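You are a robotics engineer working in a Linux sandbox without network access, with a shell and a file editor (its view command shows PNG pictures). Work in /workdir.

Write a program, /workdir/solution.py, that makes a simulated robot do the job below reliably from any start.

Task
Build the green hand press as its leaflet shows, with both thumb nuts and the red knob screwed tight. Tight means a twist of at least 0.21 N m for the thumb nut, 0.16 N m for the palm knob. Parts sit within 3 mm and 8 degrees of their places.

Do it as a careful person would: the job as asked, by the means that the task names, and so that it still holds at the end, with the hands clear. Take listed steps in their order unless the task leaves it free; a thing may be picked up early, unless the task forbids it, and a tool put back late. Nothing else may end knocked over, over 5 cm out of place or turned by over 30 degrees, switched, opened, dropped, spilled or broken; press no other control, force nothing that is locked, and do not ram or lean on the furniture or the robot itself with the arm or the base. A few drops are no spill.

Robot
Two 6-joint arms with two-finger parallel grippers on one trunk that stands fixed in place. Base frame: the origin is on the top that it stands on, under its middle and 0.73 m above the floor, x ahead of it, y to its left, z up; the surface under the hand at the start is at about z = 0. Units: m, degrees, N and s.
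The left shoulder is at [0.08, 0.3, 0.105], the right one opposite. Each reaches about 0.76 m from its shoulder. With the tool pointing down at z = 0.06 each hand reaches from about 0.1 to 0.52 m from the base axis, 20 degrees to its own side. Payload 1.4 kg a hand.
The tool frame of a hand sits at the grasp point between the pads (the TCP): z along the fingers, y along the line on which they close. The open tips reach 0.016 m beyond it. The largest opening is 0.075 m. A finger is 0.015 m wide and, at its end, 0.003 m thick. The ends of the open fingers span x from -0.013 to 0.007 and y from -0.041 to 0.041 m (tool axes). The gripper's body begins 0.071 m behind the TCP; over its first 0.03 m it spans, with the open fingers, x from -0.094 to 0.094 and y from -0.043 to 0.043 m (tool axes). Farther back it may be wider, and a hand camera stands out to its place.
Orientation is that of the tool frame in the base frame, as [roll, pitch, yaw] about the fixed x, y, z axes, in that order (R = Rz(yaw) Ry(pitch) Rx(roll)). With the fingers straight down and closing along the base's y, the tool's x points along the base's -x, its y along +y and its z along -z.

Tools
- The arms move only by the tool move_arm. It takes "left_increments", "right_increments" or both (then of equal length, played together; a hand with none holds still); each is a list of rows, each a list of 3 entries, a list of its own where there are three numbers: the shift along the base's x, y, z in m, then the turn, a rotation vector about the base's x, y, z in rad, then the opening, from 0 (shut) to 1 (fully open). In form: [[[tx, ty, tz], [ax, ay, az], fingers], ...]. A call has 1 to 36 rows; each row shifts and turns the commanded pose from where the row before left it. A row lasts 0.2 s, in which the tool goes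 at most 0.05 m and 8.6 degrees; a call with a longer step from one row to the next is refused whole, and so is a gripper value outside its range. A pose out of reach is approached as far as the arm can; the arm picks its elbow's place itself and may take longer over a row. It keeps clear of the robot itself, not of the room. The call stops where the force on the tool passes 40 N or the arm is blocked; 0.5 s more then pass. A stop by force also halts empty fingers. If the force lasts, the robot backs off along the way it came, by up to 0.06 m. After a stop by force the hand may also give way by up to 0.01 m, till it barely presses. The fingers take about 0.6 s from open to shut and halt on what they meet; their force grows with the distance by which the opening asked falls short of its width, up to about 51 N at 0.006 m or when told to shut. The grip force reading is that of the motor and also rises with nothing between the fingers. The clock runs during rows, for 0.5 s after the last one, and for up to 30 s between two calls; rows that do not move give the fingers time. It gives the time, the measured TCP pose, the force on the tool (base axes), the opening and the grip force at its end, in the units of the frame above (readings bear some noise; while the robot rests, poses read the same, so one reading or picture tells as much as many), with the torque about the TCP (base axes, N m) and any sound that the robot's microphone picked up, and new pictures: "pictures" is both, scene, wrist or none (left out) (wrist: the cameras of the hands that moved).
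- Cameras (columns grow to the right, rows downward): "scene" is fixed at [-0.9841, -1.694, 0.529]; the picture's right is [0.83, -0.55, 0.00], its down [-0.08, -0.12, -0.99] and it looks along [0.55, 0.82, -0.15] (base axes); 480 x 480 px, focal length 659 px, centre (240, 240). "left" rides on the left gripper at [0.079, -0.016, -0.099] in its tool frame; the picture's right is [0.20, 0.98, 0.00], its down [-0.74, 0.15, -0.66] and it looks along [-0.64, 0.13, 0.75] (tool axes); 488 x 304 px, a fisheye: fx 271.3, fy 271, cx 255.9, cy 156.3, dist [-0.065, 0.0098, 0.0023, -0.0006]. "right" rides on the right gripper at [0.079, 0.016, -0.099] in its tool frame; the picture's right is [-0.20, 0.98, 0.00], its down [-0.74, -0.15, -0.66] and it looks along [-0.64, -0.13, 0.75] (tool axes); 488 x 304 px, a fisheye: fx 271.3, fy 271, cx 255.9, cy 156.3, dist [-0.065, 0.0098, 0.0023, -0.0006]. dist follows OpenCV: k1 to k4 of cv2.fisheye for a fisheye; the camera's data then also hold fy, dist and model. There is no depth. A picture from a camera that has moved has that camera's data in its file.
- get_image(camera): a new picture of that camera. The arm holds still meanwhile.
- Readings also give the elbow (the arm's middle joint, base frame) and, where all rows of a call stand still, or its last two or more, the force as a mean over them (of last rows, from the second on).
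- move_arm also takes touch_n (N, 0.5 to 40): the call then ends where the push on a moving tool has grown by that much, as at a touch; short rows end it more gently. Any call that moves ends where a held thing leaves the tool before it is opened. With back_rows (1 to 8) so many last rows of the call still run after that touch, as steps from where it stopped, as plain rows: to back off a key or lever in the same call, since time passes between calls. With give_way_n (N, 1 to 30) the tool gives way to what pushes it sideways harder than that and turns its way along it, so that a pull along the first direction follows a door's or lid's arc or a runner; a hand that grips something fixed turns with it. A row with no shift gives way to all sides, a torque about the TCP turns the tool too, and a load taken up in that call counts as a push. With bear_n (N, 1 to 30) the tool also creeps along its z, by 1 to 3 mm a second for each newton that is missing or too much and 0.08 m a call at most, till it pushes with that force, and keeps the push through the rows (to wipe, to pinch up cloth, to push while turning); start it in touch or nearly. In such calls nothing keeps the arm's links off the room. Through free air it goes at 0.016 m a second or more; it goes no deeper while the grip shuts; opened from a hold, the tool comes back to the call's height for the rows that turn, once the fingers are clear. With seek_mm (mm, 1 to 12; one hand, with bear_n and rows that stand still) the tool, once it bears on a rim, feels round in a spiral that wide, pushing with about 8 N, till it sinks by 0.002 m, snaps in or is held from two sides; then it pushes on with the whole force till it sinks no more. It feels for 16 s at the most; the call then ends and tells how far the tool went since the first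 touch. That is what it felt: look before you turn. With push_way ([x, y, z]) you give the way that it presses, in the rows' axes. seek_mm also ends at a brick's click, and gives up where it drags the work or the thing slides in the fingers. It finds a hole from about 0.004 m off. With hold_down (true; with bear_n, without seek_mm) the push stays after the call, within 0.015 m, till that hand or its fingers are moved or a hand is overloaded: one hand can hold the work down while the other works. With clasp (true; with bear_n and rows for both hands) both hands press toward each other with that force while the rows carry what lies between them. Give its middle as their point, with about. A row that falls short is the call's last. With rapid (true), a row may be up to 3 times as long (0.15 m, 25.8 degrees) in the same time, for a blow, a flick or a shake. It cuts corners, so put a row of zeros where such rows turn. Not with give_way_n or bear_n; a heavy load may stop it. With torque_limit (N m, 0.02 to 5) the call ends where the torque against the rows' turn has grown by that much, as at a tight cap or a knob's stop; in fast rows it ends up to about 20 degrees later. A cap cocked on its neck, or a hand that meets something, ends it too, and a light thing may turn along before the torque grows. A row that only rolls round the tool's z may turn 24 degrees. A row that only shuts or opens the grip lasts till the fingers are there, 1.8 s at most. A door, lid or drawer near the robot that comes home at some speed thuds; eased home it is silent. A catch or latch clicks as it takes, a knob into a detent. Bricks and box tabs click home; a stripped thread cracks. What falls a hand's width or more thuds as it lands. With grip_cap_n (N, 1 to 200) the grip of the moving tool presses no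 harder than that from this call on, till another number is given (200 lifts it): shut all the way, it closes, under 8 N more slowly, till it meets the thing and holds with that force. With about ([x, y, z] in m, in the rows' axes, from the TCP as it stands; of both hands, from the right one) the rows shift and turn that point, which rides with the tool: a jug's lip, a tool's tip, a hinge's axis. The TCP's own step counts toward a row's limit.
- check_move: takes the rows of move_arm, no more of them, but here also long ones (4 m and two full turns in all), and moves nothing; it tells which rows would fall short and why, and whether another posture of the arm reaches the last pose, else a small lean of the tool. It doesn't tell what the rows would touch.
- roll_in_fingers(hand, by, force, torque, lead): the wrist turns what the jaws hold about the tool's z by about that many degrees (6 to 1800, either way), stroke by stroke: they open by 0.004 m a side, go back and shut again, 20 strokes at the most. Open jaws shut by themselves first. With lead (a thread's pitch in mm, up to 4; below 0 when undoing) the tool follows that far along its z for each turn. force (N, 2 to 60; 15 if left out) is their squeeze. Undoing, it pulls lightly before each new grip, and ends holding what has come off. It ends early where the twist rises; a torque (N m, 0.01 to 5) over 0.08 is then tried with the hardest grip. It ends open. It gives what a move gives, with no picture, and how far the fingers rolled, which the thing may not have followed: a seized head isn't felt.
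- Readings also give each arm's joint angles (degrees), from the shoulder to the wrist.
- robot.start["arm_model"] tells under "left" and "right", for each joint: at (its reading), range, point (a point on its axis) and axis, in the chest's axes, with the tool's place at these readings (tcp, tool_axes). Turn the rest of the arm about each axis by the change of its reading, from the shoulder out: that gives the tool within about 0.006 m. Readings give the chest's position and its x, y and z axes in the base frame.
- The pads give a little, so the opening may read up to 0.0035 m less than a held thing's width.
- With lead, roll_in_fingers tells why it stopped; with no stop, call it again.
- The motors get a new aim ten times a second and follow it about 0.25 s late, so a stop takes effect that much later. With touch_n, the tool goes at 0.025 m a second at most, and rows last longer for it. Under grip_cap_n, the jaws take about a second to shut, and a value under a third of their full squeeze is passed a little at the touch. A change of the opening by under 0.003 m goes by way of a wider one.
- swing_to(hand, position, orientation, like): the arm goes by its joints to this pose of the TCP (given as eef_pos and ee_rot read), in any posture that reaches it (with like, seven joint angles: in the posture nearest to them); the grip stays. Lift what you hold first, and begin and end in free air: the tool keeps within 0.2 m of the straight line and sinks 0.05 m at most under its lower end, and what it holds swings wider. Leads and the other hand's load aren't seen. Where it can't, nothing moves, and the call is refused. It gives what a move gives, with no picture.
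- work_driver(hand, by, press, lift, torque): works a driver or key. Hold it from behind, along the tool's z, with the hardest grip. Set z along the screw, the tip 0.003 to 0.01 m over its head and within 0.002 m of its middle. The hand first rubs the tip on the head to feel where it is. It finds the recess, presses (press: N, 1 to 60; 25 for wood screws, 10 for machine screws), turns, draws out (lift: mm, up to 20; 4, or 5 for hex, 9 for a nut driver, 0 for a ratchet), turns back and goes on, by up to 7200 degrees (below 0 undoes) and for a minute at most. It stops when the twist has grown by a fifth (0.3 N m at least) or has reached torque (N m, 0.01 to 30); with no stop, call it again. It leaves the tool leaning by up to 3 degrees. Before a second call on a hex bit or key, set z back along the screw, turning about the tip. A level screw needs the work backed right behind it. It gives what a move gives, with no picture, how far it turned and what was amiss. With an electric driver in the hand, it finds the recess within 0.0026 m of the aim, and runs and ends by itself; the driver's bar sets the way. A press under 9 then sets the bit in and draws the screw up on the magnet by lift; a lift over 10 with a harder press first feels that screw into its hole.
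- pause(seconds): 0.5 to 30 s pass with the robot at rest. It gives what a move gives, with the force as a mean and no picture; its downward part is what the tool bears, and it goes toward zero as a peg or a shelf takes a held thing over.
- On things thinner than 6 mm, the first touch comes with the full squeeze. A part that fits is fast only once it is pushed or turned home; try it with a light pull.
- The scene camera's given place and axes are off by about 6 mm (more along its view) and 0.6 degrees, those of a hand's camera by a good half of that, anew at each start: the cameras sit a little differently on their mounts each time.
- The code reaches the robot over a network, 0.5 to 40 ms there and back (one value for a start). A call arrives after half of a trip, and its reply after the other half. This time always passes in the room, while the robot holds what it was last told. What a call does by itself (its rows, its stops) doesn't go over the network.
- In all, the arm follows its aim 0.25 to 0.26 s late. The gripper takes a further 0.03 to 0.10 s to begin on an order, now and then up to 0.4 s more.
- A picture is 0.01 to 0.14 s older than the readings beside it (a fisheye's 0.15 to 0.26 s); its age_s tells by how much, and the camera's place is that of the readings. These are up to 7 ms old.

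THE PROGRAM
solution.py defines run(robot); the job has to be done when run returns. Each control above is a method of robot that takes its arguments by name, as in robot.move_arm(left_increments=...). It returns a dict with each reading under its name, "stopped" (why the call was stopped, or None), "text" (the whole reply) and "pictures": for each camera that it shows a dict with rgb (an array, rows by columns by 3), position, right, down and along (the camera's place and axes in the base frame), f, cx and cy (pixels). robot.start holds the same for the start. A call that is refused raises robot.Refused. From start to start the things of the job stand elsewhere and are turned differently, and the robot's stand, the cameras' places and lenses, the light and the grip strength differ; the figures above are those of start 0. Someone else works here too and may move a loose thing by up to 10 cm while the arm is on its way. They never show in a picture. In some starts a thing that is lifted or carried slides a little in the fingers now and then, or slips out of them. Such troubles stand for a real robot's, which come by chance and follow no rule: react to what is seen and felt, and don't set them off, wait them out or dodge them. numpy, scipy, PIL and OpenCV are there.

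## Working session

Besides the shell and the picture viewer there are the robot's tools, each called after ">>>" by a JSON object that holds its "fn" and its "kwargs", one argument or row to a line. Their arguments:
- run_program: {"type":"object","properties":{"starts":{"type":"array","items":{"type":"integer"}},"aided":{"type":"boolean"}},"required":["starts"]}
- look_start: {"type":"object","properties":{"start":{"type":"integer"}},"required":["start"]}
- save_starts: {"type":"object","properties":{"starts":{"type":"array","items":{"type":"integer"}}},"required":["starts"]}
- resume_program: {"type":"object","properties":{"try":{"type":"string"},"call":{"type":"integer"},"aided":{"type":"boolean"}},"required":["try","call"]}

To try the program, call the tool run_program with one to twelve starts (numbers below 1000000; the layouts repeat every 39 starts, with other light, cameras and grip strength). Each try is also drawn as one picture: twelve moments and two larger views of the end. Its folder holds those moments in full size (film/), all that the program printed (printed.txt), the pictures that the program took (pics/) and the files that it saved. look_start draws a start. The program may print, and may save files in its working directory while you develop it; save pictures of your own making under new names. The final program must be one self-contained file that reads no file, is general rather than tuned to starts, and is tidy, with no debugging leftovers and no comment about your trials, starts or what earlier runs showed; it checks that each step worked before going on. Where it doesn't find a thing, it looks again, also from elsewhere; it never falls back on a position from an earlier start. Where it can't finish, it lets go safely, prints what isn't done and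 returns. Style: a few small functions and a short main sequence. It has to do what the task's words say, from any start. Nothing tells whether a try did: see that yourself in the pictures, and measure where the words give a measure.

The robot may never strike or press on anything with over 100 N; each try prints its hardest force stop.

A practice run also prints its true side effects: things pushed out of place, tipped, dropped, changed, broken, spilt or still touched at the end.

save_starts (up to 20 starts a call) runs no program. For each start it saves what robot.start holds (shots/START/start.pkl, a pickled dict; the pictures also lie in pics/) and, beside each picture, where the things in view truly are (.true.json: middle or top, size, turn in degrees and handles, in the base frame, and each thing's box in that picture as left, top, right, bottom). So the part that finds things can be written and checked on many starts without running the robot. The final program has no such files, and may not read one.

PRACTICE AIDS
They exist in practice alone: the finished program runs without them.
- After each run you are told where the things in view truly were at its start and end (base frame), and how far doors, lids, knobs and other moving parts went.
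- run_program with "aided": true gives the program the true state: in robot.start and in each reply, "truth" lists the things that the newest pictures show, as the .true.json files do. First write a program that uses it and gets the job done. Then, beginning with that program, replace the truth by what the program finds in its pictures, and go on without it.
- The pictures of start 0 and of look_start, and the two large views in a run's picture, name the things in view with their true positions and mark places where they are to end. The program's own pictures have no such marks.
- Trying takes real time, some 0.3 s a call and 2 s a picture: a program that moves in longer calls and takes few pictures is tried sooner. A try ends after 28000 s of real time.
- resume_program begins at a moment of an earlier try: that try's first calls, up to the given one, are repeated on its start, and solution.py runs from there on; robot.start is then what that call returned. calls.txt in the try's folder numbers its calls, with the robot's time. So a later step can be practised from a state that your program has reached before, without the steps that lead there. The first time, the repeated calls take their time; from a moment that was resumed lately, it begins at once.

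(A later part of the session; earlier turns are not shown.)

View /workdir/tmp/a.png

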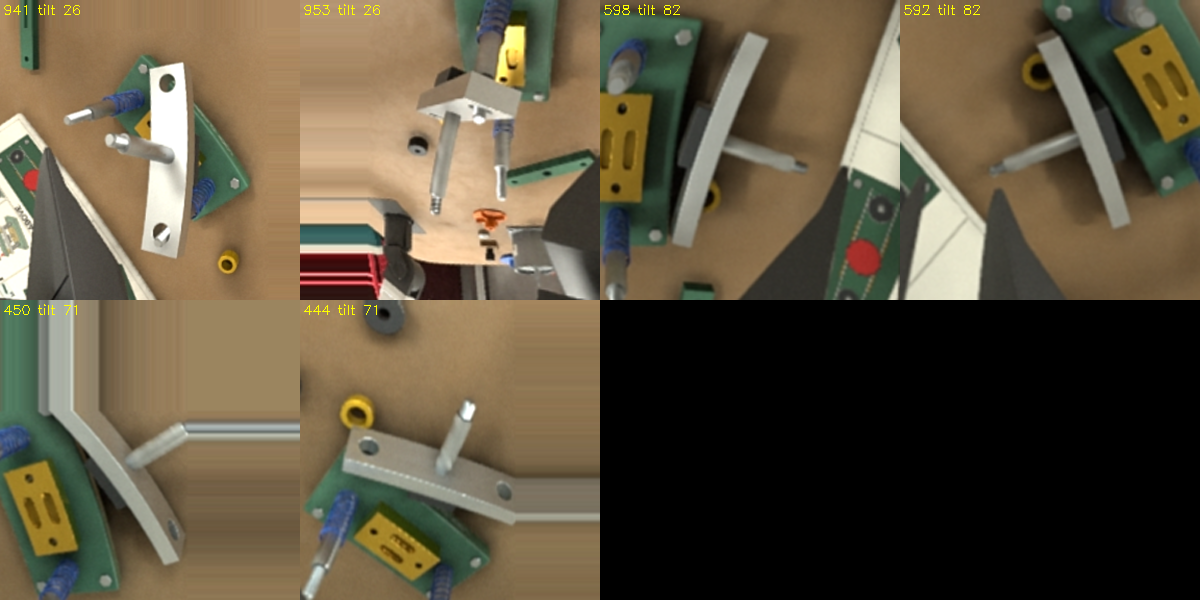

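```bash
cd /workdir; wc -l src/*; cat build.sh; cat src/70_look.py src/90_main.py src/99_run.py
```

```text
  141 src/10_geom.py
  103 src/20_kin.py
  196 src/30_view.py
  214 src/40_parts.py
   59 src/45_room.py
  202 src/50_arm.py
   83 src/60_plan.py
  110 src/70_look.py
  194 src/80_work.py
  185 src/85_fit.py
   93 src/90_main.py
   16 src/99_run.py
 1596 total
#!/bin/bash
# build.sh [dev main [state file]]  -> solution.py ; core.py = importable core
cd /workdir
cat src/[1-8]*.py src/90*.py > core.py
if [ -n "$1" ]; then
 cat core.py dev/log.py > solution.py
 if [ -n "$2" ]; then echo "STATE=pickle.loads(base64.b64decode('$(base64 -w0 $2)'));CALL0=$(basename $2 .pkl | sed 's/.*_//')" >> solution.py; else echo "STATE=None;CALL0=0" >> solution.py; fi
 cat $1 >> solution.py
else cat core.py src/99*.py > solution.py; fi
python3 -m py_compile solution.py
# ---------------------------------------------------------------- looking round

KIT_SPREAD = 350    # things farther than this from the base are likely to belong to something else


def in_view(arm, postures, points, border):
    """Which of the points the camera shows from each posture, so many pixels clear of the frame and the hand."""
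    view, cameras = arm.view, arm.chain.tool(postures) @ arm.mount
    pixels = view.lens.project(apply(inv(cameras), points))
    hand = cv2.dilate(view.mask([(palm(arm.gap) + fingers(arm.gap, FINGER[::2]), view.tool)]), np.ones((2 * border + 1,) * 2))
    clear = cv2.remap(hand, np.float32(pixels), None, cv2.INTER_NEAREST) == 0
    return view.lens.shows(pixels, border) & clear & ~arm.room.behind_press(points, cameras[:, None, :3, 3])


def lookout(arm, points, need, swing=(-112, 112), near=260, side=(0, 0, 1)):
    """Takes a picture from where the camera sees most of the points, best from that side; near is as close as is of use."""
    low, high = np.array([(-80, -28, 45, 30, -60, swing[0]), (80, 55, 118, 84, 60, swing[1])]) * DEG
    q = DICE.uniform(low, high, (2500, 6)).clip(*arm.limits)
    q = q[abs(arm.chain.tool(q)[:, 2, 3] - 260) < 110]
    q = q[arm.clearance(q, floor=110) > 30]
    rays = (arm.chain.tool(q) @ arm.mount)[:, None, :3, 3] - points
    gain = (near / norm(rays, axis=-1).clip(near) * (unit(rays) @ side)) ** 2 * need
    for best in np.argsort(-(gain * in_view(arm, q, points, 13)).sum(1))[:4] if len(q) else ():
        with suppress(Trouble):
            arm.travel(q[best])
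            return arm.look()
    raise Trouble('the camera could not be brought to look')


def scan(arm, views, count):
    """Adds pictures of those parts of the table that the views show least well."""
    room = arm.room
    edge = distance_transform_edt(~(room.free & (room.cells[..., 1] < room.wall))) * room.CELL
    points = room.cells[::6, ::6][edge[::6, ::6] < 70]
    points = points[(points[:, 0] > 20) & (points[:, 1] > -240)]
    for _ in range(count):
        seen = from_above(views, points[None], 'table')[1][0] if views else 0
        views.append(lookout(arm, points, np.exp(-2.5 * seen) + np.zeros(len(points))))


def wake(arm):
    """Raises the hand and finds its fingers in the camera's picture."""
    raised = frame(pointing(0, 22 * DEG), arm.as_read.home_tool[:3, 3] + [-10, 0, 65])
    arm.travel(arm.solve(raised)[0])
    fits = []
    for opening in (75, 55, 38):
        arm.grip(opening)
        fits.append(fit_fingers(arm.look()))
    arm.grip(0)
    arm.mount = inv(max(fits, key=lambda f: f.quality).M)
    return [f for f in fits if f.quality > 0.5] or fits


def fit_base(view):
    """The base as one picture shows it, if it shows it well."""
    room, solids = view.arm.room, BASE.solids
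    if room.built:
        known, solids = room.built[0].pose, room.press()[0]
        poses = [pose for _, pose in candidates(BASE, [view], known[:2, 3] + [[-150], [150]], 0.1)[:1]] + [known]
    else:
        poses = [pose for _, pose in candidates(BASE, [view], TABLE, 0.45)[:1]]
    fits = [fit(view, solids, nearest_turn(pose, poses[-1], 2), [15, 15, 15, .06, .06, .06], [view.hand], 5)
            for pose in poses]
    return sorted((f for f in fits if f.quality > 0.5 and f.size > 130), key=lambda f: f.quality)[-1:]


def get_bearings(arm, views):
    """Finds the base, and calibrates the arm by looking at it from several sides."""
    room, finger_fits, base_fits = arm.room, wake(arm), []
    known = arm is not room.arms[0]
    while not room.built:
        if len(views) > 15:
            raise Trouble('the base was not found')
        scan(arm, views, 1)
        base_fits = fit_base(views[-1])
        room.built = [Part(BASE, f.pose) for f in base_fits]
    base = room.built[0]
    for swing in [(-112, -55), (-30, 30), (55, 112), (-75, -15), (15, 75), (-112, 112), (-112, 112)]:
        views.append(lookout(arm, apply(base.pose, BASE.points[::4]), 1, swing, 220))
        base_fits += fit_base(views[-1])
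        if base_fits:
            pose = calibrate(arm, finger_fits, base_fits, base.pose, 0.1 if known else 100)
            base.pose = base.pose if known else pose
        if len(base_fits) == 6:
            break
    if len(base_fits) < 3:
        raise Trouble('the base could not be measured')


def find_parts(arm, views, steps, tumbled=()):
    """Looks over the table till the parts for these steps are found, or all of it has been seen several times.

    Tells whether all were found. Parts of other kinds are taken to lie where they did.
    The tumbled kinds are looked for only if a first round doesn't show the parts upright.
    """
    room, names = arm.room, [step.kind.name for step in steps]
    others = [part for part in room.loose if part.kind.name not in names]
    for count, least in zip((4, 2, 2, 2, 2, 2), (0.5, 0.5, 0.45, 0.4, 0.35, 0.3)):
        scan(arm, views, count)
        room.loose = others.copy()
        for kind in (RAM, BRIDGE, DIE, KNOB, COLLAR, NUT, SPRING, *(tumbled if len(views) > 4 else ())):
            missing = max(names.count(kind.name) - sum(p.kind.name == kind.name for p in room.loose), 0)
            found = [(score - 0.003 * max(norm((pose - room.built[0].pose)[:2, 3]) - KIT_SPREAD, 0), pose)
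                     for score, pose in (candidates(kind, views, TABLE, least, room.bodies()) if missing else ())]
            found.sort(key=lambda f: -f[0])
            room.loose += [Part(kind, pose) for score, pose in found[:missing] if score > least]
        room.chart(views)
        if len(room.loose) == len(others + steps):
            return True
    return False


# ---------------------------------------------------------------- the job

def back_off(arm):
    """Lifts the hand clear of the press, and sets down what it holds."""
    room = arm.room
    if not arm.load and arm.gap > arm.opening + 5:
        arm.grip(min(arm.gap + 2 * SPARE, 75))
    if room.built and distance([room.built[0].body], arm.tool[:3, 3] * [1, 1, 0]) < 10:
        lowest = (arm.tool @ arm.load.pose)[2, 3] if arm.load else arm.tool[2, 3] - 16
        goal = at(z=max((180 if len(room.built) > 4 else 135) - lowest, 0)) @ arm.tool
        if arm.straight(goal, stride=4, touch_n=15) and arm.load:
            let_go(arm, arm.load.kind, (goal - arm.tool)[2, 3])
    if arm.load:
        put_down(arm)


def retire(arms):
    for arm in arms[::-1]:
        back_off(arm)
        arm.travel(TUCKED)


def seen_on_press(arm, step):
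    points = apply(seat_of(step, arm.room.built[0].pose), step.kind.points)
    return any(on_press(lookout(arm, points, 1, swing, 170), step, step.play) is not None
               for swing in [(-112, -20), (20, 112)])


def lift_off(arm, part):
    """Takes a part that has fallen on other things, and sets it on the table."""
    arm.room.loose.append(part)
    arm.open_for(part.kind)
    merit, grip, above, _ = choose_grip(arm, part)
    if merit < -5:
        raise Trouble(f'the {part.kind.name} has fallen out of reach')
    arm.come_down(above)
    arm.tried.append(above)
    pick(arm, part, grip)
    back_off(arm)


def take_stock(arm, step, brought, thoroughly):
    """After a mishap, tells whether the part that was brought is in its place; if not, finds where it has got to."""
    room, kind, base, views = arm.room, step.kind, arm.room.built[0].pose, []
    retire(room.arms)
    if brought and seen_on_press(arm, step):
        return True
    if brought:
        room.dropped.add(kind.name)
    wanted = [s for s in LEAFLET[len(room.built) - 1:] if thoroughly or s.kind is kind]
    if (not find_parts(arm, views, wanted, ON_SIDE) or thoroughly) and kind.name in room.dropped:
        part = (perched(look_round_press(arm, kind), kind, base[:2, 3] + [[-110], [110]], range(10, 140, 4))
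                or perched(views, kind, TABLE, (4, 12)))
        if part and part.kind is kind and norm((part.pose - seat_of(step, base))[:3, 3]) < step.play:
            return True
        if part:
            lift_off(arm, part)
        elif brought and not thoroughly:
            raise Trouble(f'a {kind.name} is missing')
    return False


def survey(arm):
    for _ in range(3):
        try:
            views, arm.room.built = [], []
            get_bearings(arm, views)
            find_parts(arm, views, LEAFLET)
            arm.room.floor = 15
            return
        except Trouble as trouble:
            print(trouble)
    raise Trouble('the table could not be surveyed')


def do_step(arm, step):
    arm.tried, brought = [], False
    for attempt in range(10):
        try:
            if not (attempt and take_stock(arm, step, brought, attempt % 3 == 0)):
                fetch(arm, step)
                brought = True
                put_on(arm, step)
            if step.twist:
                screw_down(arm, step)
            if on_press(arm.look(), step, 5) is None:
                raise Trouble(f'the {step.kind.name} is not seen at its home')
            return arm.room.built.append(Part(step.kind, seat_of(step, arm.room.built[0].pose)))
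        except Trouble as trouble:
            print(trouble)
    raise Trouble(f'the {step.kind.name} could not be fitted')


def run(robot):
    room = Room()
    left, right = Arm(robot, 'left', room), Arm(robot, 'right', room)
    try:
        right.pass_along(joint_line(right.q, TUCKED))
        survey(left)
        for step in LEAFLET:
            do_step(left, step)
    except (Trouble, robot.Refused) as trouble:
        print(f'{trouble}; not done:', ', '.join(step.kind.name for step in LEAFLET[len(room.built[1:]):]))
    try:
        retire(room.arms)
    except (Trouble, robot.Refused) as trouble:
        print(f'{trouble}; the hands may not be clear')
```

```bash
cd /workdir; cat src/80_work.py
```

```text
# ---------------------------------------------------------------- picking up and putting down

STRAY = 130     # how far from where it was last seen a part is looked for


def seeds(view, kind, part, reach, least):
    """Poses near the part at which the picture shows the kind's colour and outline."""
    room, size = view.arm.room, reach + norm(kind.points[:, :2], axis=1).max() + 20
    found = candidates(kind, [view], part.pose[:2, 3] + [[-size], [size]], least, room.bodies(part), 0.5)
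    return [pose for _, pose in found if pose[1, 3] < room.wall + 5 and norm((pose - part.pose)[:2, 3]) < reach]


def fit_loose(view, kind, pose, part, yaw_spread, tries, tilt_spread=0.008):
    spread = [6, 6, 3.5, tilt_spread, tilt_spread, .001 if kind.round else yaw_spread]
    return fit(view, kind.solids, pose, spread, [view.hand] + view.arm.room.bodies(part), tries)


def locate(view, part):
    """Corrects a loose part's pose by one picture; it may have been moved."""
    kind, found = part.kind, []
    for least, pose in [(0.42, pose) for pose in seeds(view, kind, part, STRAY, 0.45)[:3]] + [(0.62, part.pose)]:
        pose = nearest_turn(pose, part.pose, 2 if kind.symmetry == 2 else ROUND)
        match = fit_loose(view, kind, pose, part, 0.08, 3)
        if match.quality > least and match.size > 15:
            found.append((match.quality - 0.002 * norm((pose - part.pose)[:2, 3]), match.pose))
    if not found:
        raise Trouble(f'the {kind.name} is not where it was seen')
    part.pose = nearest_turn(max(found, key=lambda f: f[0])[1], part.pose, kind.symmetry)


def identify(views, part, upright):
    """Tells by several pictures which way a part lies that may have tumbled."""
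    found = [(0, part.kind, part.pose)]
    for kind in ways_of_lying(upright):
        for seed in seeds(views[-1], kind, part, 40, 0.25)[:1]:
            for pose in turned(seed, {1: 12, 2: 2, ROUND: 1}[kind.symmetry]):
                fits = [fit_loose(view, kind, pose, part, 0.2, 1) for view in views]
                found.append((sum(f.evidence for f in fits), kind, fits[-1].pose))
    _, part.kind, part.pose = max(found, key=lambda f: f[0])


def look_round_press(arm, kind):
    """Pictures of the press from all sides, in which only fitted parts of the kind's colour are masked."""
    points = apply(arm.room.built[0].pose, np.r_[BASE.points[::4], [(0, 0, 150)] * 10])
    views = [lookout(arm, points, 1, near=230, side=side)
             for side in [(-.8, 0, .6), (0, -.8, .6), (.7, -.3, .6), (.7, .3, .6), (0, .8, .6)]]
    for view in views:
        view.fitted = [part.body for part in arm.room.built if part.kind.colour == kind.colour]
    return views


def perched(views, upright, corners, floors):
    """A part that has fallen on other things, if the views show one at one of these heights; else None."""
    known, found = [part.body for part in views[0].arm.room.loose if part.kind.colour == upright.colour], [(20, None)]
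    for kind in ways_of_lying(upright):
        places = [place for floor in floors for place in candidates(kind, views, corners, 0.3, known, 1, floor)[:2]]
        for _, pose in sorted(places, key=lambda place: -place[0])[:4]:
            for _ in range(3):
                fits = [fit_loose(view, kind, pose, None, 0.2, 1, 0.2) for view in views]
                pose = max(fits, key=lambda f: f.evidence).pose
            found.append((sum(f.evidence for f in fits), Part(kind, pose)))
    return max(found, key=lambda f: f[0])[1]


def inspect(arm, part, step=None):
    """Takes a closer look at a part and at the table round it; with a step, also at which way it lies."""
    points = apply(part.pose, part.kind.points)
    views = [lookout(arm, points, 1, near=300, side=(-0.5, y, 0.6)) for y in (-0.6, 0.6) if step]
    views.append(lookout(arm, points, 1, near=200))
    if step:
        identify(views, part, step.kind)
    locate(views[-1], part)
    arm.room.chart(views)


def approach(arm, part, grip, above):
    """Comes down to the posture above the part, looking on the way; tells whether the grip still serves."""
    points, descent = apply(part.pose, part.kind.points), arm.climb(above)[::-1]
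    sees = in_view(arm, descent, points, 4).mean(1) > 0.6
    arm.tried.append(above)

    def moved():
        return norm(apply(part.pose, part.kind.points) - points, axis=1).max() > 12

    if not sees[0]:
        inspect(arm, part)
        if moved():
            return False
    arm.travel(descent[0])
    if sees[0]:
        locate(arm.look(), part)
    if moved() or not arm.allows([*descent, arm.solve(part.pose @ grip, above)[0]]):
        return False
    arm.pass_along(descent)
    if sees[-1]:
        locate(arm.look(), part)
    return not moved()


def reach_for(arm, kind, goal):
    """Lowers the open fingers round a part."""
    arm.settle(at(z=kind.hover - 24) @ goal, within=1.5)
    if not arm.straight(goal, stride=6):
        arm.send([at(*0.8 * (goal - arm.tool)[:3, 3].clip(-4, 4)) @ arm.aim] * 2)
    if (arm.tool - goal)[2, 3] > 4:
        let_go(arm, kind, kind.hover)
        raise Trouble(f'the hand did not get down to the {kind.name}')


def squared(kind, held):
    """A part's pose in the hand, once the pads have turned it parallel to them and moved it between them."""
    up = held[:3, 2]
    held = frame(turn(np.cross(up, unit(up * [1, 0, 1]))), PINCH) @ at(*-PINCH) @ held
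    return at(y=-(held @ at(z=kind.pinch))[1, 3]) @ held


def pick(arm, part, grip):
    kind = part.kind
    reach_for(arm, kind, part.pose @ grip)
    held = squared(kind, inv(arm.tool) @ part.pose)
    arm.grip(0, grip_cap_n=200)
    if not kind.width - 5 < arm.gap < kind.width + 2:
        let_go(arm, kind, kind.hover)
        raise Trouble(f'the fingers did not close on the {kind.name}')
    arm.load = Part(kind, held)
    arm.room.loose.remove(part)
    arm.straight(at(z=kind.hover) @ part.pose @ grip, stride=10)


def let_go(arm, kind, rise):
    """Opens the fingers and lifts them clear."""
    arm.load = None
    arm.open_for(kind)
    arm.straight(at(z=rise) @ arm.tool, stride=10)


def put_down(arm):
    """Sets what the hand holds on a free spot of the table; a tumbled part crosswise, as the wrist can right it so."""
    kind, grips = arm.load.kind, inv(arm.load.pose)[None]
    spots = turned(free_spot(arm, None), ROUND)
    spare, postures = rate(arm, kind, spots, grips, kind.hover)
    lengthwise = abs(spots[:, :2, 0] @ unit(spots[0, :2, 3] - arm.room.arms[0].chain.points[0, :2]))
    best = (spare[0] - (15 * lengthwise if kind.righted and not kind.round else 3 * abs(postures[0, :, 5]))).argmax()
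    arm.come_down(postures[0, best])
    arm.straight(at(z=8) @ spots[best] @ grips[0], stride=12)
    arm.straight(at(z=-5) @ spots[best] @ grips[0], stride=2, touch_n=5)
    arm.room.loose.append(Part(kind, spots[best]))
    let_go(arm, kind, kind.hover)


def pass_over(arm, part):
    """Has the other arm set a part where both arms reach it; tells whether that was worth a try."""
    helper = arm.room.arms[1]
    arm.travel(TUCKED)
    if choose_grip(helper, part)[0] < -3:
        return False
    if helper.chain is helper.as_read:
        get_bearings(helper, [])
    helper.open_for(part.kind)
    for _ in range(4):
        merit, grip, above, _ = choose_grip(helper, part)
        if merit > -3 and approach(helper, part, grip, above):
            pick(helper, part, grip)
            put_down(helper)
            break
    helper.travel(TUCKED)
    return True


def fetch(arm, step):
    """Picks up a part for the step, in a grip that serves to fit it; one that has tumbled is first set upright."""
    inspected, dropped = [], step.kind.name in arm.room.dropped
    arm.open_for(step.kind)
    for _ in range(16):
        options = [(*choose_grip(arm, part, step), part) for part in arm.room.loose if part.kind.name == step.kind.name]
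        if not options:
            raise Trouble(f'no {step.kind.name} was found')
        merit, grip, above, direct, part = max(options, key=lambda o: o[0] + 20 * o[3])
        doubtful = dropped or part.kind.righted
        if (merit < 2 or doubtful) and part not in inspected:
            inspect(arm, part, doubtful and step)
            inspected.append(part)
        elif merit < -3 and pass_over(arm, part):
            continue
        elif merit < -10:
            raise Trouble(f'the {step.kind.name} is out of reach')
        elif approach(arm, part, grip, above):
            pick(arm, part, grip)
            if direct and not part.kind.righted:
                return
            if direct:
                arm.load = Part(part.kind.righted.kind, arm.load.pose @ part.kind.righted.pose)
            put_down(arm)
    raise Trouble(f'no good grip on the {step.kind.name}')
```

```bash
cd /workdir; cat src/85_fit.py src/60_plan.py
```

```text
# ---------------------------------------------------------------- fitting a part to the press

def fit_press(view, covers):
    """The base's pose by one picture, in which the covers hide some of the press."""
    solids, rounds = view.arm.room.press()
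    return fit(view, solids, view.arm.room.built[0].pose, [4, 4, 3, .008, .008, .01], [view.hand] + covers + rounds).pose


def fit_load(view, load):
    """Where the held part is: about where it was, unless the picture shows clearly that it has slid in the fingers."""
    covers = [view.hand] + [part.body for part in view.arm.room.built]
    firm, loose = [2, 2, 2, .03, .03, .03], [5, 5, 5, .1, .1, .1]
    tilts = (0,) if load.kind is KNOB else (-0.1, 0.1)      # the knob's outline doesn't show how it is tilted
    if load.kind.round:
        firm, loose = [2, 0.5, 2, .001, .001, .001], [5, 0.5, 5, .01, .001 + 1.5 * tilts[-1], .001]
    stayed = fit(view, load.kind.solids, view.tool @ load.pose, firm, covers)
    slides = [(0, 0, 0)] + list(product((-6, 6), (-4, 4), tilts)) * int(stayed.quality < 0.62)
    slid = max((fit(view, load.kind.solids, view.tool @ frame(turn([0, tilt, 0]), (x, 0, z)) @ load.pose, loose, covers, 1)
                for x, z, tilt in slides), key=lambda f: f.quality)
    return slid.pose if slid.quality > stayed.quality + 0.12 else stayed.pose


def sight(arm, step):
    """Measures the held part and the press in one picture; returns the part's home."""
    view = arm.look()
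    held = fit_load(view, arm.load)
    arm.load.pose = inv(view.tool) @ held
    return nearest_turn(seat_of(step, fit_press(view, [(step.kind.solids, held)])), held, step.kind.symmetry)


def offset(arm, home):
    """Where the held part is from its home."""
    return (arm.tool @ arm.load.pose - home)[:3, 3]


def line_up(arm, step, home, height, aside):
    """Brings the held part's underside to this height, a little aside of its home; returns that home as last seen."""
    for _ in range(3):
        arm.settle(at(*aside) @ home @ at(z=height - step.z) @ inv(arm.load.pose), arm.load.pose[:3, 3], 0.9)
        home = sight(arm, step)
        if norm((offset(arm, home) - aside)[:2]) < 1.2:
            break
    return home


def lower(arm, step, home, height, **options):
    """Lowers the held part's underside to this height; returns the height that it reaches."""
    arm.straight(home @ at(z=height - step.z) @ inv(arm.load.pose), arm.load.pose[:3, 3], **options)
    return offset(arm, home)[2] + step.z


def next_aside(misses):
    """Where a hole most likely is, from where it was seen, given the places where it was not."""
    spots = grid([(-6, -6), (6.1, 6.1)], 0, 0.25)
    chance = np.exp(-norm(spots, axis=-1) / 1.2)
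    for miss in misses:
        chance *= 1 - 0.85 * np.exp(-(norm((spots - miss)[..., :2], axis=-1) / 1.4) ** 4)
    return spots.reshape(-1, 3)[cv2.GaussianBlur(chance, (0, 0), 3).argmax()]


def pass_gate(arm, step, home, gate):
    """Lowers the held part past a place where it can catch; if it does, tries again a little aside.

    A part that has caught is at a known height, which tells how far off the camera is along its line of sight.
    A screwed part goes in only a short way, so it is first made to catch.
    """
    misses, drifts, through = [], [], gate - 5.2
    for attempt in range(14):
        probing = step.twist > 0 and attempt == 0
        aside = next_aside(misses) + (np.median(drifts, 0) if drifts else 5 * probing * arm.tool[:3, 1])
        home = line_up(arm, step, home, gate + 3, aside)
        if lower(arm, step, at(*aside) @ home, gate - 4, stride=2) < gate - 1 or step.twist:
            lower(arm, step, at(*aside) @ home, gate - 8, stride=2)
        seen = offset(arm, sight(arm, step))
        if seen[2] + step.z < through and not probing:
            return at(*aside) @ home
        ray = (arm.tool @ arm.load.pose - arm.view.pose)[:3, 3]
        drifts.append(ray / ray[2] * np.clip(seen[2] + step.z - gate, -5, 4))
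        misses.append(seen - drifts[-1])
        through = gate + np.median(drifts, 0)[2] - 2.8
        lower(arm, step, at(*aside) @ home, gate + 6)
    raise Trouble(f'the {step.kind.name} did not go on')


def put_on(arm, step):
    """Slides the held part down to its home, or stands it on the start of its thread."""
    (spare,), (postures,) = rate_seat(arm, step, inv(arm.load.pose)[None])
    arm.travel(postures[(spare - 2 * abs(postures[:, 5])).argmax()])
    home = sight(arm, step)
    for gate in step.gates:
        home = pass_gate(arm, step, home, gate)
    for _ in range(3 * (gate > step.z + 12 and not step.twist)):
        reached = lower(arm, step, home, step.z - 3, stride=4, touch_n=15)
        if reached < step.z + 7:
            break
        home = pass_gate(arm, step, home, reached)
    let_go(arm, step.kind, rise_of(step) + 10)


def on_press(view, step, play):
    """The step's home by this picture, if it shows the part there or at most play above; else None.

    Springs and nuts may show too few edges to tell their height; their colour then has to do.
    """
    kind, built = step.kind, [part.body for part in view.arm.room.built]
    home = seat_of(step, fit_press(view, [(kind.solids, seat_of(step, built[0][1]) @ at(z=play / 2))]))
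    spread = [1, 1, 4, .01, .01, .001 if kind.round else .01]
    found = max((fit(view, kind.solids, home @ at(z=z), spread, [view.hand] + built) for z in range(0, play - 2, 4)),
                key=lambda f: f.quality)
    shown = (view.mask([(kind.solids[:1], found.pose)]) > 0) & (view.mask([view.hand]) == 0)
    coloured = view.colours[kind.colour][shown].sum() / (shown.sum() + 1)
    if coloured > 0.33 and (norm((found.pose - home)[:3, 3]) < play if found.quality > 0.4 else kind in (SPRING, NUT)):
        return home


# ---------------------------------------------------------------- screwing

HOLD = 3                # how much higher than its grip at home the fingers take a screwed part
TWIST_DOUBT = 0.27      # N m that the joints' friction may add to the reading


def longest_stroke(arm, step):
    """The grip in which the hand can turn the part farthest, the posture to start from, and that angle in degrees."""
    grips, dislike = holds(step.kind)
    seats = turned(seat_of(step, arm.room.built[0].pose) @ at(z=HOLD), ROUND)
    spare, postures = rate(arm, step.kind, seats, grips, 4)
    good = (spare > min(spare.max() - 3, 4)) & (abs(postures[..., 5]) < 108 * DEG)
    runs = np.cumprod([np.roll(good, k, 1) for k in range(22)], axis=0).sum(0)
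    i, j = np.unravel_index((runs - 5 * dislike[:, None] - abs(postures[..., 5])).argmax(), runs.shape)
    return grips[i], postures[i, j], 10 * (runs[i, j] - 1)


class Screwing:
    """A part that stands on its thread, and the hand that turns it. Angles are degrees, clockwise."""

    def __init__(self, arm, step):
        self.arm, self.kind = arm, step.kind
        self.grip, posture, self.stroke = longest_stroke(arm, step)
        arm.room.loose.append(Part(step.kind, seat_of(step, arm.room.built[0].pose) @ at(z=8)))
        arm.open_for(step.kind)
        arm.travel(arm.solve(at(z=38) @ arm.chain.tool(posture), posture)[0])
        arm.room.loose.pop()
        home = on_press(arm.look(), step, step.play)
        if home is None:
            raise Trouble(f'the {step.kind.name} is not on its thread')
        self.axis = nearest_turn(home @ at(z=HOLD), arm.chain.tool(posture) @ inv(self.grip), ROUND)
        reach_for(arm, step.kind, self.axis @ self.grip)
        arm.settle(self.axis @ self.grip, within=1)

    def swivel(self, angle, press=0, **options):
        pose = inv(self.axis) @ self.arm.tool @ inv(self.grip)
        now = (70 - np.arctan2(pose[1, 0], pose[0, 0]) / DEG) % 360 - 70, pose[2, 3]
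        goals = [self.axis @ at(z=z, yaw=-a * DEG) @ self.grip for a, z in np.linspace(now, (angle, -press), 25)]
        return self.arm.follow(self.arm.solve(np.array(goals))[0], **options)

    def take_hold(self, force):
        self.arm.open_for(self.kind)
        self.swivel(0, stride=120, rapid=True)
        self.arm.grip(0, grip_cap_n=force)
        if abs(self.arm.gap - self.kind.width) > 5:
            raise Trouble(f'the fingers did not close on the {self.kind.name}')

    def run_down(self):
        """One quick stroke with a light grip; tells whether it met resistance."""
        self.take_hold(22)
        return self.swivel(self.stroke, press=2.5, stride=120, rapid=True, torque_limit=0.13)

    def tighten(self, twist):
        """Turns on in small steps with the hardest grip; tells whether the twist was reached."""
        self.take_hold(200)
        for angle in range(2, 60, 2):
            before = self.arm.torque[2]
            if self.swivel(angle, stride=40) or (angle > 20 and self.arm.torque[2] < 0.1):
                return False
            if (before + self.arm.torque[2]) / 2 > twist + TWIST_DOUBT:
                return True


def screw_down(arm, step):
    screwing = Screwing(arm, step)
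    for turns in np.arange(0, 10, screwing.stroke / 360):
        if (screwing.run_down() or turns > 7) and screwing.tighten(step.twist):
            return let_go(arm, step.kind, 38)
    raise Trouble(f'the {step.kind.name} did not get tight')
# ---------------------------------------------------------------- choosing how to hold things

def holds(kind):
    """Poses of the tool on a part, in the part's axes, and how much each is disliked."""
    yaws = np.arange(0, 180, 15) if kind is RAM else [0, 180] if kind.righted else [0]
    poses, dislike = [], []
    for yaw, pitch, shift in product(yaws, np.arange(-35, 56, 5), kind.shifts):
        axes = pointing(yaw * DEG, pitch * DEG)
        lowest = (([(7.3, 0, 16), (-5.4, 0, 16), (-29.5, 0, -11.5)] - PINCH) @ axes[2]).min()
        pinch = shift, 0, max(kind.pinch, 24 * (kind is RAM) + 1.8 - lowest)
        poses.append(frame(axes, pinch - axes @ PINCH))
        dislike.append(0.1 * abs(pitch) + 0.1 * max(-pitch, 0) + 0.15 * abs(shift))
    return np.array(poses), np.array(dislike)


def turned(pose, symmetry):
    """The poses that differ from this one by a turn about its upright axis that doesn't matter."""
    return np.array([pose @ at(yaw=yaw * DEG) for yaw in range(0, 360, 360 // symmetry)])


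def rate(arm, kind, poses, grips, rise, without=None):
    """The room to spare for each grip on a part at each pose and on the way up from there; and the postures up there."""
    goals = poses @ grips[:, None]
    q, lean, miss = arm.solve(goals)
    within = (lean < 3 * DEG) & (miss < 1)
    spare = np.full(within.shape, -50.)
    spare[within] = 12 - 3 * lean[within] / DEG - 0.3 * (abs(q[within, 5]) / DEG - 95).clip(0)
    for height in np.linspace(0, rise, 4) if within.any() else ():
        q[within], lean, miss = arm.solve(at(z=height) @ goals[within], q[within])
        room = arm.clearance(q[within], kind.width + 2 * SPARE, without)
        spare[within] = np.min([spare[within], room, 12 - lean / DEG - 3 * miss], axis=0)
    return spare, q


def rise_of(step):
    """How far above its home a part is first held."""
    return max(step.gates[0], 111) + 12 - step.z


def seat_of(step, base):
    return base @ at(step.x, 0, step.z)


def rate_seat(arm, step, grips):
    seats = turned(seat_of(step, arm.room.built[0].pose) @ at(z=4), step.kind.symmetry)
    return rate(arm, step.kind, seats, grips, rise_of(step) - 4)


def free_spot(arm, part):
    """The place that is farthest from other things, within easy reach of this arm and of the one that builds."""
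    points = arm.room.cells[::3, ::3] + [0, 0, 12]
    strain = np.max([abs(norm((points - a.chain.points[0])[..., :2], axis=-1) - 330) for a in (arm, arm.room.arms[0])], 0)
    room = arm.room.distance(points, arm, part) - 0.1 * strain - (strain - 90).clip(0) - 1e3 * (points[..., 0] < 170)
    return at(*points[np.unravel_index(room.argmax(), room.shape)][:2])


def choose_grip(arm, part, step=None):
    """The best grip on the part: its merit, the grip, the posture above it, and whether it also serves for the step.

    For a part that has tumbled, a grip serves if the wrist can right the part in it.
    In a tight place the hand may lean sideways; the part then tips a little as the fingers shut.
    Postures that have been tried for this step count against a grip.
    The part's pose is turned, in a way that doesn't matter, to suit the grip.
    """
    kind, (grips, dislike) = part.kind, holds(part.kind)
    poses, spots, direct = turned(part.pose, kind.symmetry), turned(free_spot(arm, part), ROUND), False
    leans = np.repeat([0] if kind.name == RAM.name else [0, -10, 10], len(poses))
    tips = frame(turn(np.outer(leans, [DEG, 0, 0])), np.outer(abs(leans), [0, 0, 0.15]) + [0, 0, kind.pinch]) @ at(z=-kind.pinch)
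    poses = np.resize(poses, tips.shape)
    here, postures = rate(arm, kind, poses @ tips, grips, kind.hover, part)
    if step:
        if kind.righted:
            there = rate(arm, kind, spots @ inv(kind.righted.pose), grips, kind.righted.kind.hover, part)[0].max(1)
        else:
            there = rate_seat(arm, step, grips)[0].max(1) - 4 * kind.round * (dislike - 2).clip(0)
        direct = np.minimum(here - 0.3 * abs(leans), there[:, None]).max() > min(there.max() - 1.5, 3)
    if not direct:
        there = rate(arm, kind, spots, grips, kind.hover, part)[0].max(1)
    merit = np.minimum(here, there[:, None]) + 0.1 * (here + there[:, None]) - 0.7 * dislike[:, None] - 0.3 * abs(leans)
    merit -= sum(3 * np.exp(-(abs(postures - q).max(-1) / (15 * DEG)) ** 2) for q in arm.tried)
    i, j = np.unravel_index((merit - 0.5 * abs(postures[..., 5])).argmax(), merit.shape)
    part.pose = poses[j]
    return min(here[i, j], there[i]), tips[j] @ grips[i], postures[i, j], direct
```

```bash
cd /workdir; cat src/40_parts.py src/45_room.py
```

```text
# ---------------------------------------------------------------- the kit

TINTS = dict(green=(-1, 1, 0), yellow=(0, 1, -1), blue=(-1, 0, 1), red=(1, -1, 0), black=(-1, 0, .5), steel=(0, 0, 0))


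@dataclass(eq=False)
class Kind:
    """A sort of part, in one way of lying. Its origin is the middle of its underside, and its length runs along x."""
    name: str
    colour: str
    level: float            # the height at which its outline shows from above
    width: float            # across the fingers
    pinch: float            # the height at which the fingertips hold it
    solids: list
    symmetry: int = 2       # in how many turns about the upright axis it is the same
    shifts: tuple = (0,)    # where along x it may be held
    righted: 'Part' = None  # if it has tumbled: what it is once the wrist has turned it back, in its own axes

    def __post_init__(self):
        self.solids[0].tint, self.round = TINTS[self.colour], self.symmetry == ROUND
        self.points = np.concatenate([np.linspace(s.starts, s.ends, 1 if len(s.corners) > 16 else 9).reshape(-1, 3)[::3]
                                      for s in self.solids if not s.rim])
        self.hover = self.points[:, 2].max() - self.pinch + 38      # how far over its grip the hand stops to look


@dataclass(eq=False)
class Part:
    kind: Kind
    pose: np.ndarray

    @property
    def body(self):
        return self.kind.solids, self.pose


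def rims(z, *holes):
    return [rod(x, 0, [(z, r)]) for x, r in holes]


def tipped(kind, middle, symmetry, back, shift=0, tilt=90):
    """The kind as it lies with its top tipped toward x, about the point at the height middle.

    The wrist has to turn it back by so many degrees; its weight does the rest.
    """
    def axes(degrees):
        return turn([0, degrees * DEG, 0]) @ turn([0, 0, 90 * DEG * (kind is RAM)])
    height = -min(((s.corners - [0, 0, middle]) @ axes(tilt)[2]).min() for s in kind.solids)
    lying, righted = (frame(axes(degrees), [0, 0, height]) @ at(z=-middle) for degrees in (tilt, back))
    return Kind(kind.name, kind.colour, height, kind.width, height - 1, [s.moved(lying) for s in kind.solids],
                symmetry, (shift,), Part(kind, righted))


BASE = Kind('base', 'green', 17, 0, 0,
            [box(79.6, 39.5, [(0, 1.7), (1.7, 0), (16.7, 0), (18.4, 1.7)])]
            + [rod(x, y, [(18.4, 5.3), (20.85, 5.3)], (1, -1, 0), 6) for x in (-68, 68) for y in (-30.1, 30.1)]
            + [rod(x, 0, [(18.4, 3), (23, 3), (29, 1.8)]) for x in (-25, 25)]
            + [rod(x, 0, [(18.4, 7), (94.6, 7), (96, 5.6)]) for x in (-55, 55)]
            + [rod(x, 0, [(96, 3.85), (119.6, 3.85), (121, 2.45)]) for x in (-55, 55)])
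DIE = Kind('die', 'yellow', 14, 36, 10.5, [box(33.7, 17.7, [(0.2, 0), (15.8, 0)])] + rims(16, (-25, 3.4), (25, 3.4)),
           shifts=(-16, -8, 0, 8, 16))
SPRING = Kind('spring', 'blue', 25, 19, 35, [rod(0, 0, [(0.8, 9.15), (49.2, 9.15)])], ROUND)
SPRING.solids[0].sharp[:] = False       # only its outline is fitted
RAM = Kind('ram', 'steel', 24, 12, 34,
           [box(69.75, 15.75, [(10.2, 0), (23.8, 0)]), box(24, 14, [(0, 0), (10, 0)]), rod(0, 0, [(24, 6), (76.5, 6), (77.5, 5)]),
            rod(0, 0, [(77.5, 3.87), (88, 3.87), (89, 2.9)])] + rims(24, (-55, 7.35), (55, 7.35)))
COLLAR = Kind('collar', 'yellow', 10, 24, 8, [rod(0, 0, [(0.2, 11.8), (11.8, 11.8)])] + rims(12, (0, 7.6)), ROUND)
BRIDGE = Kind('bridge', 'green', 11, 28, 8, [box(69.75, 13.75, [(0.2, 0), (11.8, 0)])] + rims(12, (-55, 4.5), (0, 6.75), (55, 4.5)),
              shifts=(-20, 0, 20))
BORE = rod(0, 0, [(0, 4.3)]).moved(frame(turn([np.pi, 0, 0])))      # the mouth of a thread, facing down
NUT = Kind('thumb nut', 'black', 10, 28, 8.5,
           [rod(0, 0, [(3, 13.45), (13.8, 13.45)]), rod(0, 0, [(0, 10), (3, 10)]), BORE] + rims(14, (0, 4.3)), ROUND)
KNOB = Kind('knob', 'red', 20, 39, 9,
            [rod(0, 0, [(12, 19.25), (24, 19.25), (27, 16), (29, 8)]), rod(0, 0, [(0, 12), (12, 12)]), BORE], ROUND)
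KNOB_ON_SIDE, NUT_ON_SIDE = tipped(KNOB, 18, 1, 70), tipped(NUT, 8.5, 1, 60, 1)
ON_SIDE = [tipped(RAM, 17, 1, 72, 23), KNOB_ON_SIDE, tipped(COLLAR, 6, 2, 55, 2), NUT_ON_SIDE, tipped(SPRING, 25, 2, 83, 16)]
TUMBLED = ON_SIDE + [tipped(KNOB, 18, 1, 50, tilt=57), tipped(KNOB_ON_SIDE, 19.25, ROUND, 82), tipped(NUT_ON_SIDE, 13.45, ROUND, 80)]


def ways_of_lying(upright):
    return [upright] + [kind for kind in TUMBLED if kind.name == upright.name]


@dataclass(eq=False)
class Step:
    kind: Kind
    x: float            # its place along the base
    z: float            # the height of its underside when it is home
    gates: tuple        # the heights of its underside at which it can catch on a pin's end or shoulder
    twist: float = 0    # N m, for a part that is screwed on

    @property
    def play(self):
        """How far from its home the part may be once it has been put on."""
        return 13 if self.twist else 5


LEAFLET = [Step(DIE, 0, 18.4, (29,)),
           Step(SPRING, -55, 18.4, (121, 96)), Step(SPRING, 55, 18.4, (121, 96)),
           Step(RAM, 0, 58, (111, 86)),
           Step(COLLAR, -55, 82, (121, 96)), Step(COLLAR, 55, 82, (121, 96)),
           Step(BRIDGE, 0, 96, (147, 135.5, 121)),
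           Step(NUT, -55, 108, (121,), 0.21), Step(NUT, 55, 108, (121,), 0.21),
           Step(KNOB, 0, 136, (147,), 0.16)]


# ---------------------------------------------------------------- finding things on the table

TABLE = np.array([(-20, -320), (740, 900)])     # the corners of the region that is searched
CELL = 2.5


def grid(corners, z, cell=CELL):
    x, y = np.meshgrid(*(np.arange(a, b, cell) for a, b in np.transpose(corners)), indexing='ij')
    return np.stack([x, y, z + 0 * x], -1)


def from_above(views, points, *colours):
    """For each colour, the share of the views that show it at each point; and how well the point is seen."""
    counts = 0
    for view in views:
        masks, pixels = view.colours, np.float32(view.pixels(points))
        layers = np.float32(np.stack([masks[c] & masks['usable'] for c in ('usable',) + colours], -1))
        sharpness = (300 / norm(points - view.pose[:3, 3], axis=-1, keepdims=True)) ** 3
        counts = counts + cv2.remap(layers, pixels, None, cv2.INTER_LINEAR) * sharpness
    return *np.moveaxis(counts[..., 1:] / (counts[..., :1] + 1e-6), -1, 0), counts[..., 0]


def stencils(kind, pose, eye):
    """The cells that the part's body covers as seen from the eye, and a band round them."""
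    def cells(solid):
        rays = apply(pose, solid.corners) - eye
        return (eye + rays * (kind.level - eye[2]) / rays[:, 2:])[:, 1::-1] / CELL

    def draw(solid, value):
        cv2.fillConvexPoly(body, cv2.convexHull(np.int32((cells(solid) + size) * 16)), value, shift=4)
    size = int(max(abs(cells(solid)).max() for solid in kind.solids)) + 6
    body = np.zeros((2 * size + 1, 2 * size + 1), np.uint8)
    for solid in kind.solids if kind.righted else kind.solids[:1]:
        draw(solid, 1)
    away = cv2.distanceTransform(1 - body, cv2.DIST_L2, 5) * CELL
    core, band = cv2.distanceTransform(body, cv2.DIST_L2, 5) > 1, (away > 3) & (away < 11)
    for solid in kind.solids:
        if solid.rim and solid.normals[-1, 2] > 0.9:
            draw(solid, 0)
    core = core & (body > 0)
    return np.float32(core / core.sum()), np.float32(band / band.sum())


def candidates(kind, views, corners, least, others=(), backdrop=0, floor=0):
    """Places clear of the others where something has the kind's colour and outline: (score, pose), best first.

    Bare table round it counts in full, any other backdrop as given. It is taken to rest at the height floor.
    """
    points = grid(corners, floor + kind.level)
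    own, bare, seen = from_above(views, points, kind.colour, 'table')
    if kind is SPRING and len(views) > 1:      # it stands tall, so its colour must show at its foot and its top too
        own = np.min([own] + [from_above(views, grid(corners, floor + z), kind.colour)[0] for z in (8, 42)], axis=0)
    evidence = np.float32([2 * own - 1, np.maximum(bare, backdrop) - own]) * (seen > 0.02)
    eye = views[0].pose[:3, 3] - [*np.mean(corners, 0), floor] if len(views) == 1 else np.array([0, 0, 1e6])

    def score(yaw):
        inside, outside = (cv2.filter2D(e, -1, stencil, borderType=cv2.BORDER_CONSTANT).clip(0)
                           for e, stencil in zip(evidence, stencils(kind, at(yaw=yaw), eye)))
        return np.sqrt(inside * outside)
    yaws = [0] if kind.round else np.arange(0, 360 // kind.symmetry, 5) * DEG
    scores = np.array([score(yaw) for yaw in yaws])
    best, found = scores.max(0), []
    while best.max() > least:
        i, j = np.unravel_index(best.argmax(), best.shape)
        found.append((best[i, j], at(*points[i, j, :2], floor, yaws[scores[:, i, j].argmax()])))
        best[distance([(kind.solids[:1], found[-1][1])], points) < 15] = 0
    core = kind.points * [0.5, 0.5, 0] + [0, 0, 11]
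    return [(score, pose) for score, pose in found
            if distance(others, apply(pose, core)).min() > 1 and distance([STAND], pose[:3, 3] + [0, 0, 11]) > -3]


def table_hue(view):
    """The logarithms of red over green and green over blue, for the table that fills the top of the view."""
    hues = -np.diff(np.log(view.image[:120] + 4)).reshape(-1, 2)
    return np.median(hues[(hues > 0.12).all(1)], axis=0)


# ---------------------------------------------------------------- calibration

def calibrate(arm, finger_fits, base_fits, first, doubt):
    """Sets the arm's joint offsets and its camera's mount so that the fits agree.

    Returns the base's pose, which was first taken to be as given, to within doubt.
    """
    def scales(fits, jitter):
        spreads = [inv(f.firmness + 1e-3 * np.eye(6)) + np.diag(np.square(jitter)) for f in fits]
        return inv(np.linalg.cholesky(spreads)), inv([f.M for f in fits])

    hand_scales, hands = scales(finger_fits, [.2, .2, .2, .003, .003, .003])
    base_scales, bases = scales(base_fits, [.8, .8, .8, .004, .004, .004])
    postures = np.array([f.view.q for f in base_fits])
    spread = np.r_[np.array([.5, .4, .4, 3, 3, 3]) * DEG, [2] * 3, [3.5] * 3, [0.5 * DEG] * 3, doubt, doubt, doubt / 200]

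    def unpack(x):
        offsets, shift, mount, (dx, dy, yaw) = np.split(x * spread, [6, 9, 15])
        base = at(*first[:2, 3] + [dx, dy], 0, np.arctan2(first[1, 0], first[0, 0]) + yaw)
        return arm.as_read.corrected(offsets, shift), arm.given_mount @ twist(mount), base

    def misses(x):
        chain, mount, base = unpack(x)
        return np.r_[x, (hand_scales @ untwist(hands @ inv(mount))[..., None]).ravel(),
                     (base_scales @ untwist(bases @ inv(chain.tool(postures) @ mount) @ base)[..., None]).ravel()]

    x = least_squares(misses, 0 * spread, loss='soft_l1').x
    arm.chain, arm.mount, base = unpack(least_squares(misses, x, loss='cauchy', f_scale=2).x)
    return base


# ---------------------------------------------------------------- the space round the robot

class Room:
    """The parts that have been found, and what else stands on the table."""
    CELL = 5

    def __init__(self):
        self.arms, self.built, self.loose = [], [], []
        self.dropped = set()    # the names of parts that may have tumbled
        self.floor = 120    # the hands stay over this height till the parts are known
        self.cells = grid(TABLE, 0, self.CELL)
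        x, y = self.cells[..., 0], self.cells[..., 1]
        self.bare = np.zeros(x.shape, bool)
        self.keep_off((x < 440) & (y > -100) & (y < 430))

    def keep_off(self, free):
        """Takes whatever is not free table for an obstacle: the side wall, leaning leaflets, or things that stand about."""
        x, y = self.cells[..., 0], self.cells[..., 1]
        self.wall = np.quantile(np.where(free, y, 0).max(1)[(x[:, 0] > 100) & (x[:, 0] < 420)], 0.7) + self.CELL / 2
        _, patches = cv2.connectedComponents(np.uint8(free | (x < 150) | (y > self.wall - 15)), connectivity=4)
        self.free = free = cv2.morphologyEx(np.uint8(patches == patches[0, 0]), cv2.MORPH_CLOSE, np.ones((5, 5))) > 0
        depth = x - np.maximum.accumulate(np.where(free, x, 0), axis=0)
        table_behind = np.logical_or.accumulate(free[::-1], axis=0)[::-1]
        heights = np.where(free, -1, np.where(table_behind, 70, np.minimum(20 + 1.4 * depth, 280)))
        self.field = np.float32(distance_transform_edt(np.arange(0, 380, self.CELL) > heights[..., None]) * self.CELL)

    def chart(self, views):
        for view in views:
            table = cv2.morphologyEx(np.uint8(view.colours['bare']), cv2.MORPH_OPEN, np.ones((5, 5), np.uint8))
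            self.bare |= (cv2.remap(table, np.float32(view.pixels(self.cells)), None, cv2.INTER_NEAREST) > 0) & (
                norm(self.cells - view.pose[:3, 3], axis=-1) < 600)
        for part in self.built[:1] + self.loose:
            self.bare |= distance([part.body], self.cells + [0, 0, part.kind.level]) < 14
        self.keep_off(self.bare)

    def bodies(self, without=None):
        return [part.body for part in self.built + self.loose if part is not without]

    def press(self):
        """The parts of the press that sit exactly, as solids in the base's axes; and those with play, as bodies."""
        into_base, with_play = inv(self.built[0].pose), [p for p in self.built if p.kind in (SPRING, COLLAR)]
        return ([s.moved(into_base @ p.pose) for p in self.built if p not in with_play for s in p.kind.solids],
                [p.body for p in with_play])

    def behind_press(self, points, eyes):
        """Whether the press, taken as one block once the ram is on it, stands between each eye and each point."""
        if len(self.built) < 5:
            return np.False_
        block = box(72, 18, [(0, 0), (110, 0)]).moved(self.built[0].pose)
        return block.hides(points, eyes, 0) & (distance([([block], at())], points) > 15)

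    def distance(self, points, arm, without=None):
        """How far each point is from anything but the table, this arm and the given part."""
        bodies = self.bodies(without) + [(other.outline(), np.eye(4)) for other in self.arms if other is not arm]
        index = np.moveaxis(points - self.cells[0, 0], -1, 0) / self.CELL
        return np.min([distance(bodies, points), self.wall - points[..., 1],
                       map_coordinates(self.field, index, order=1, mode='nearest') - self.CELL], axis=0)
```

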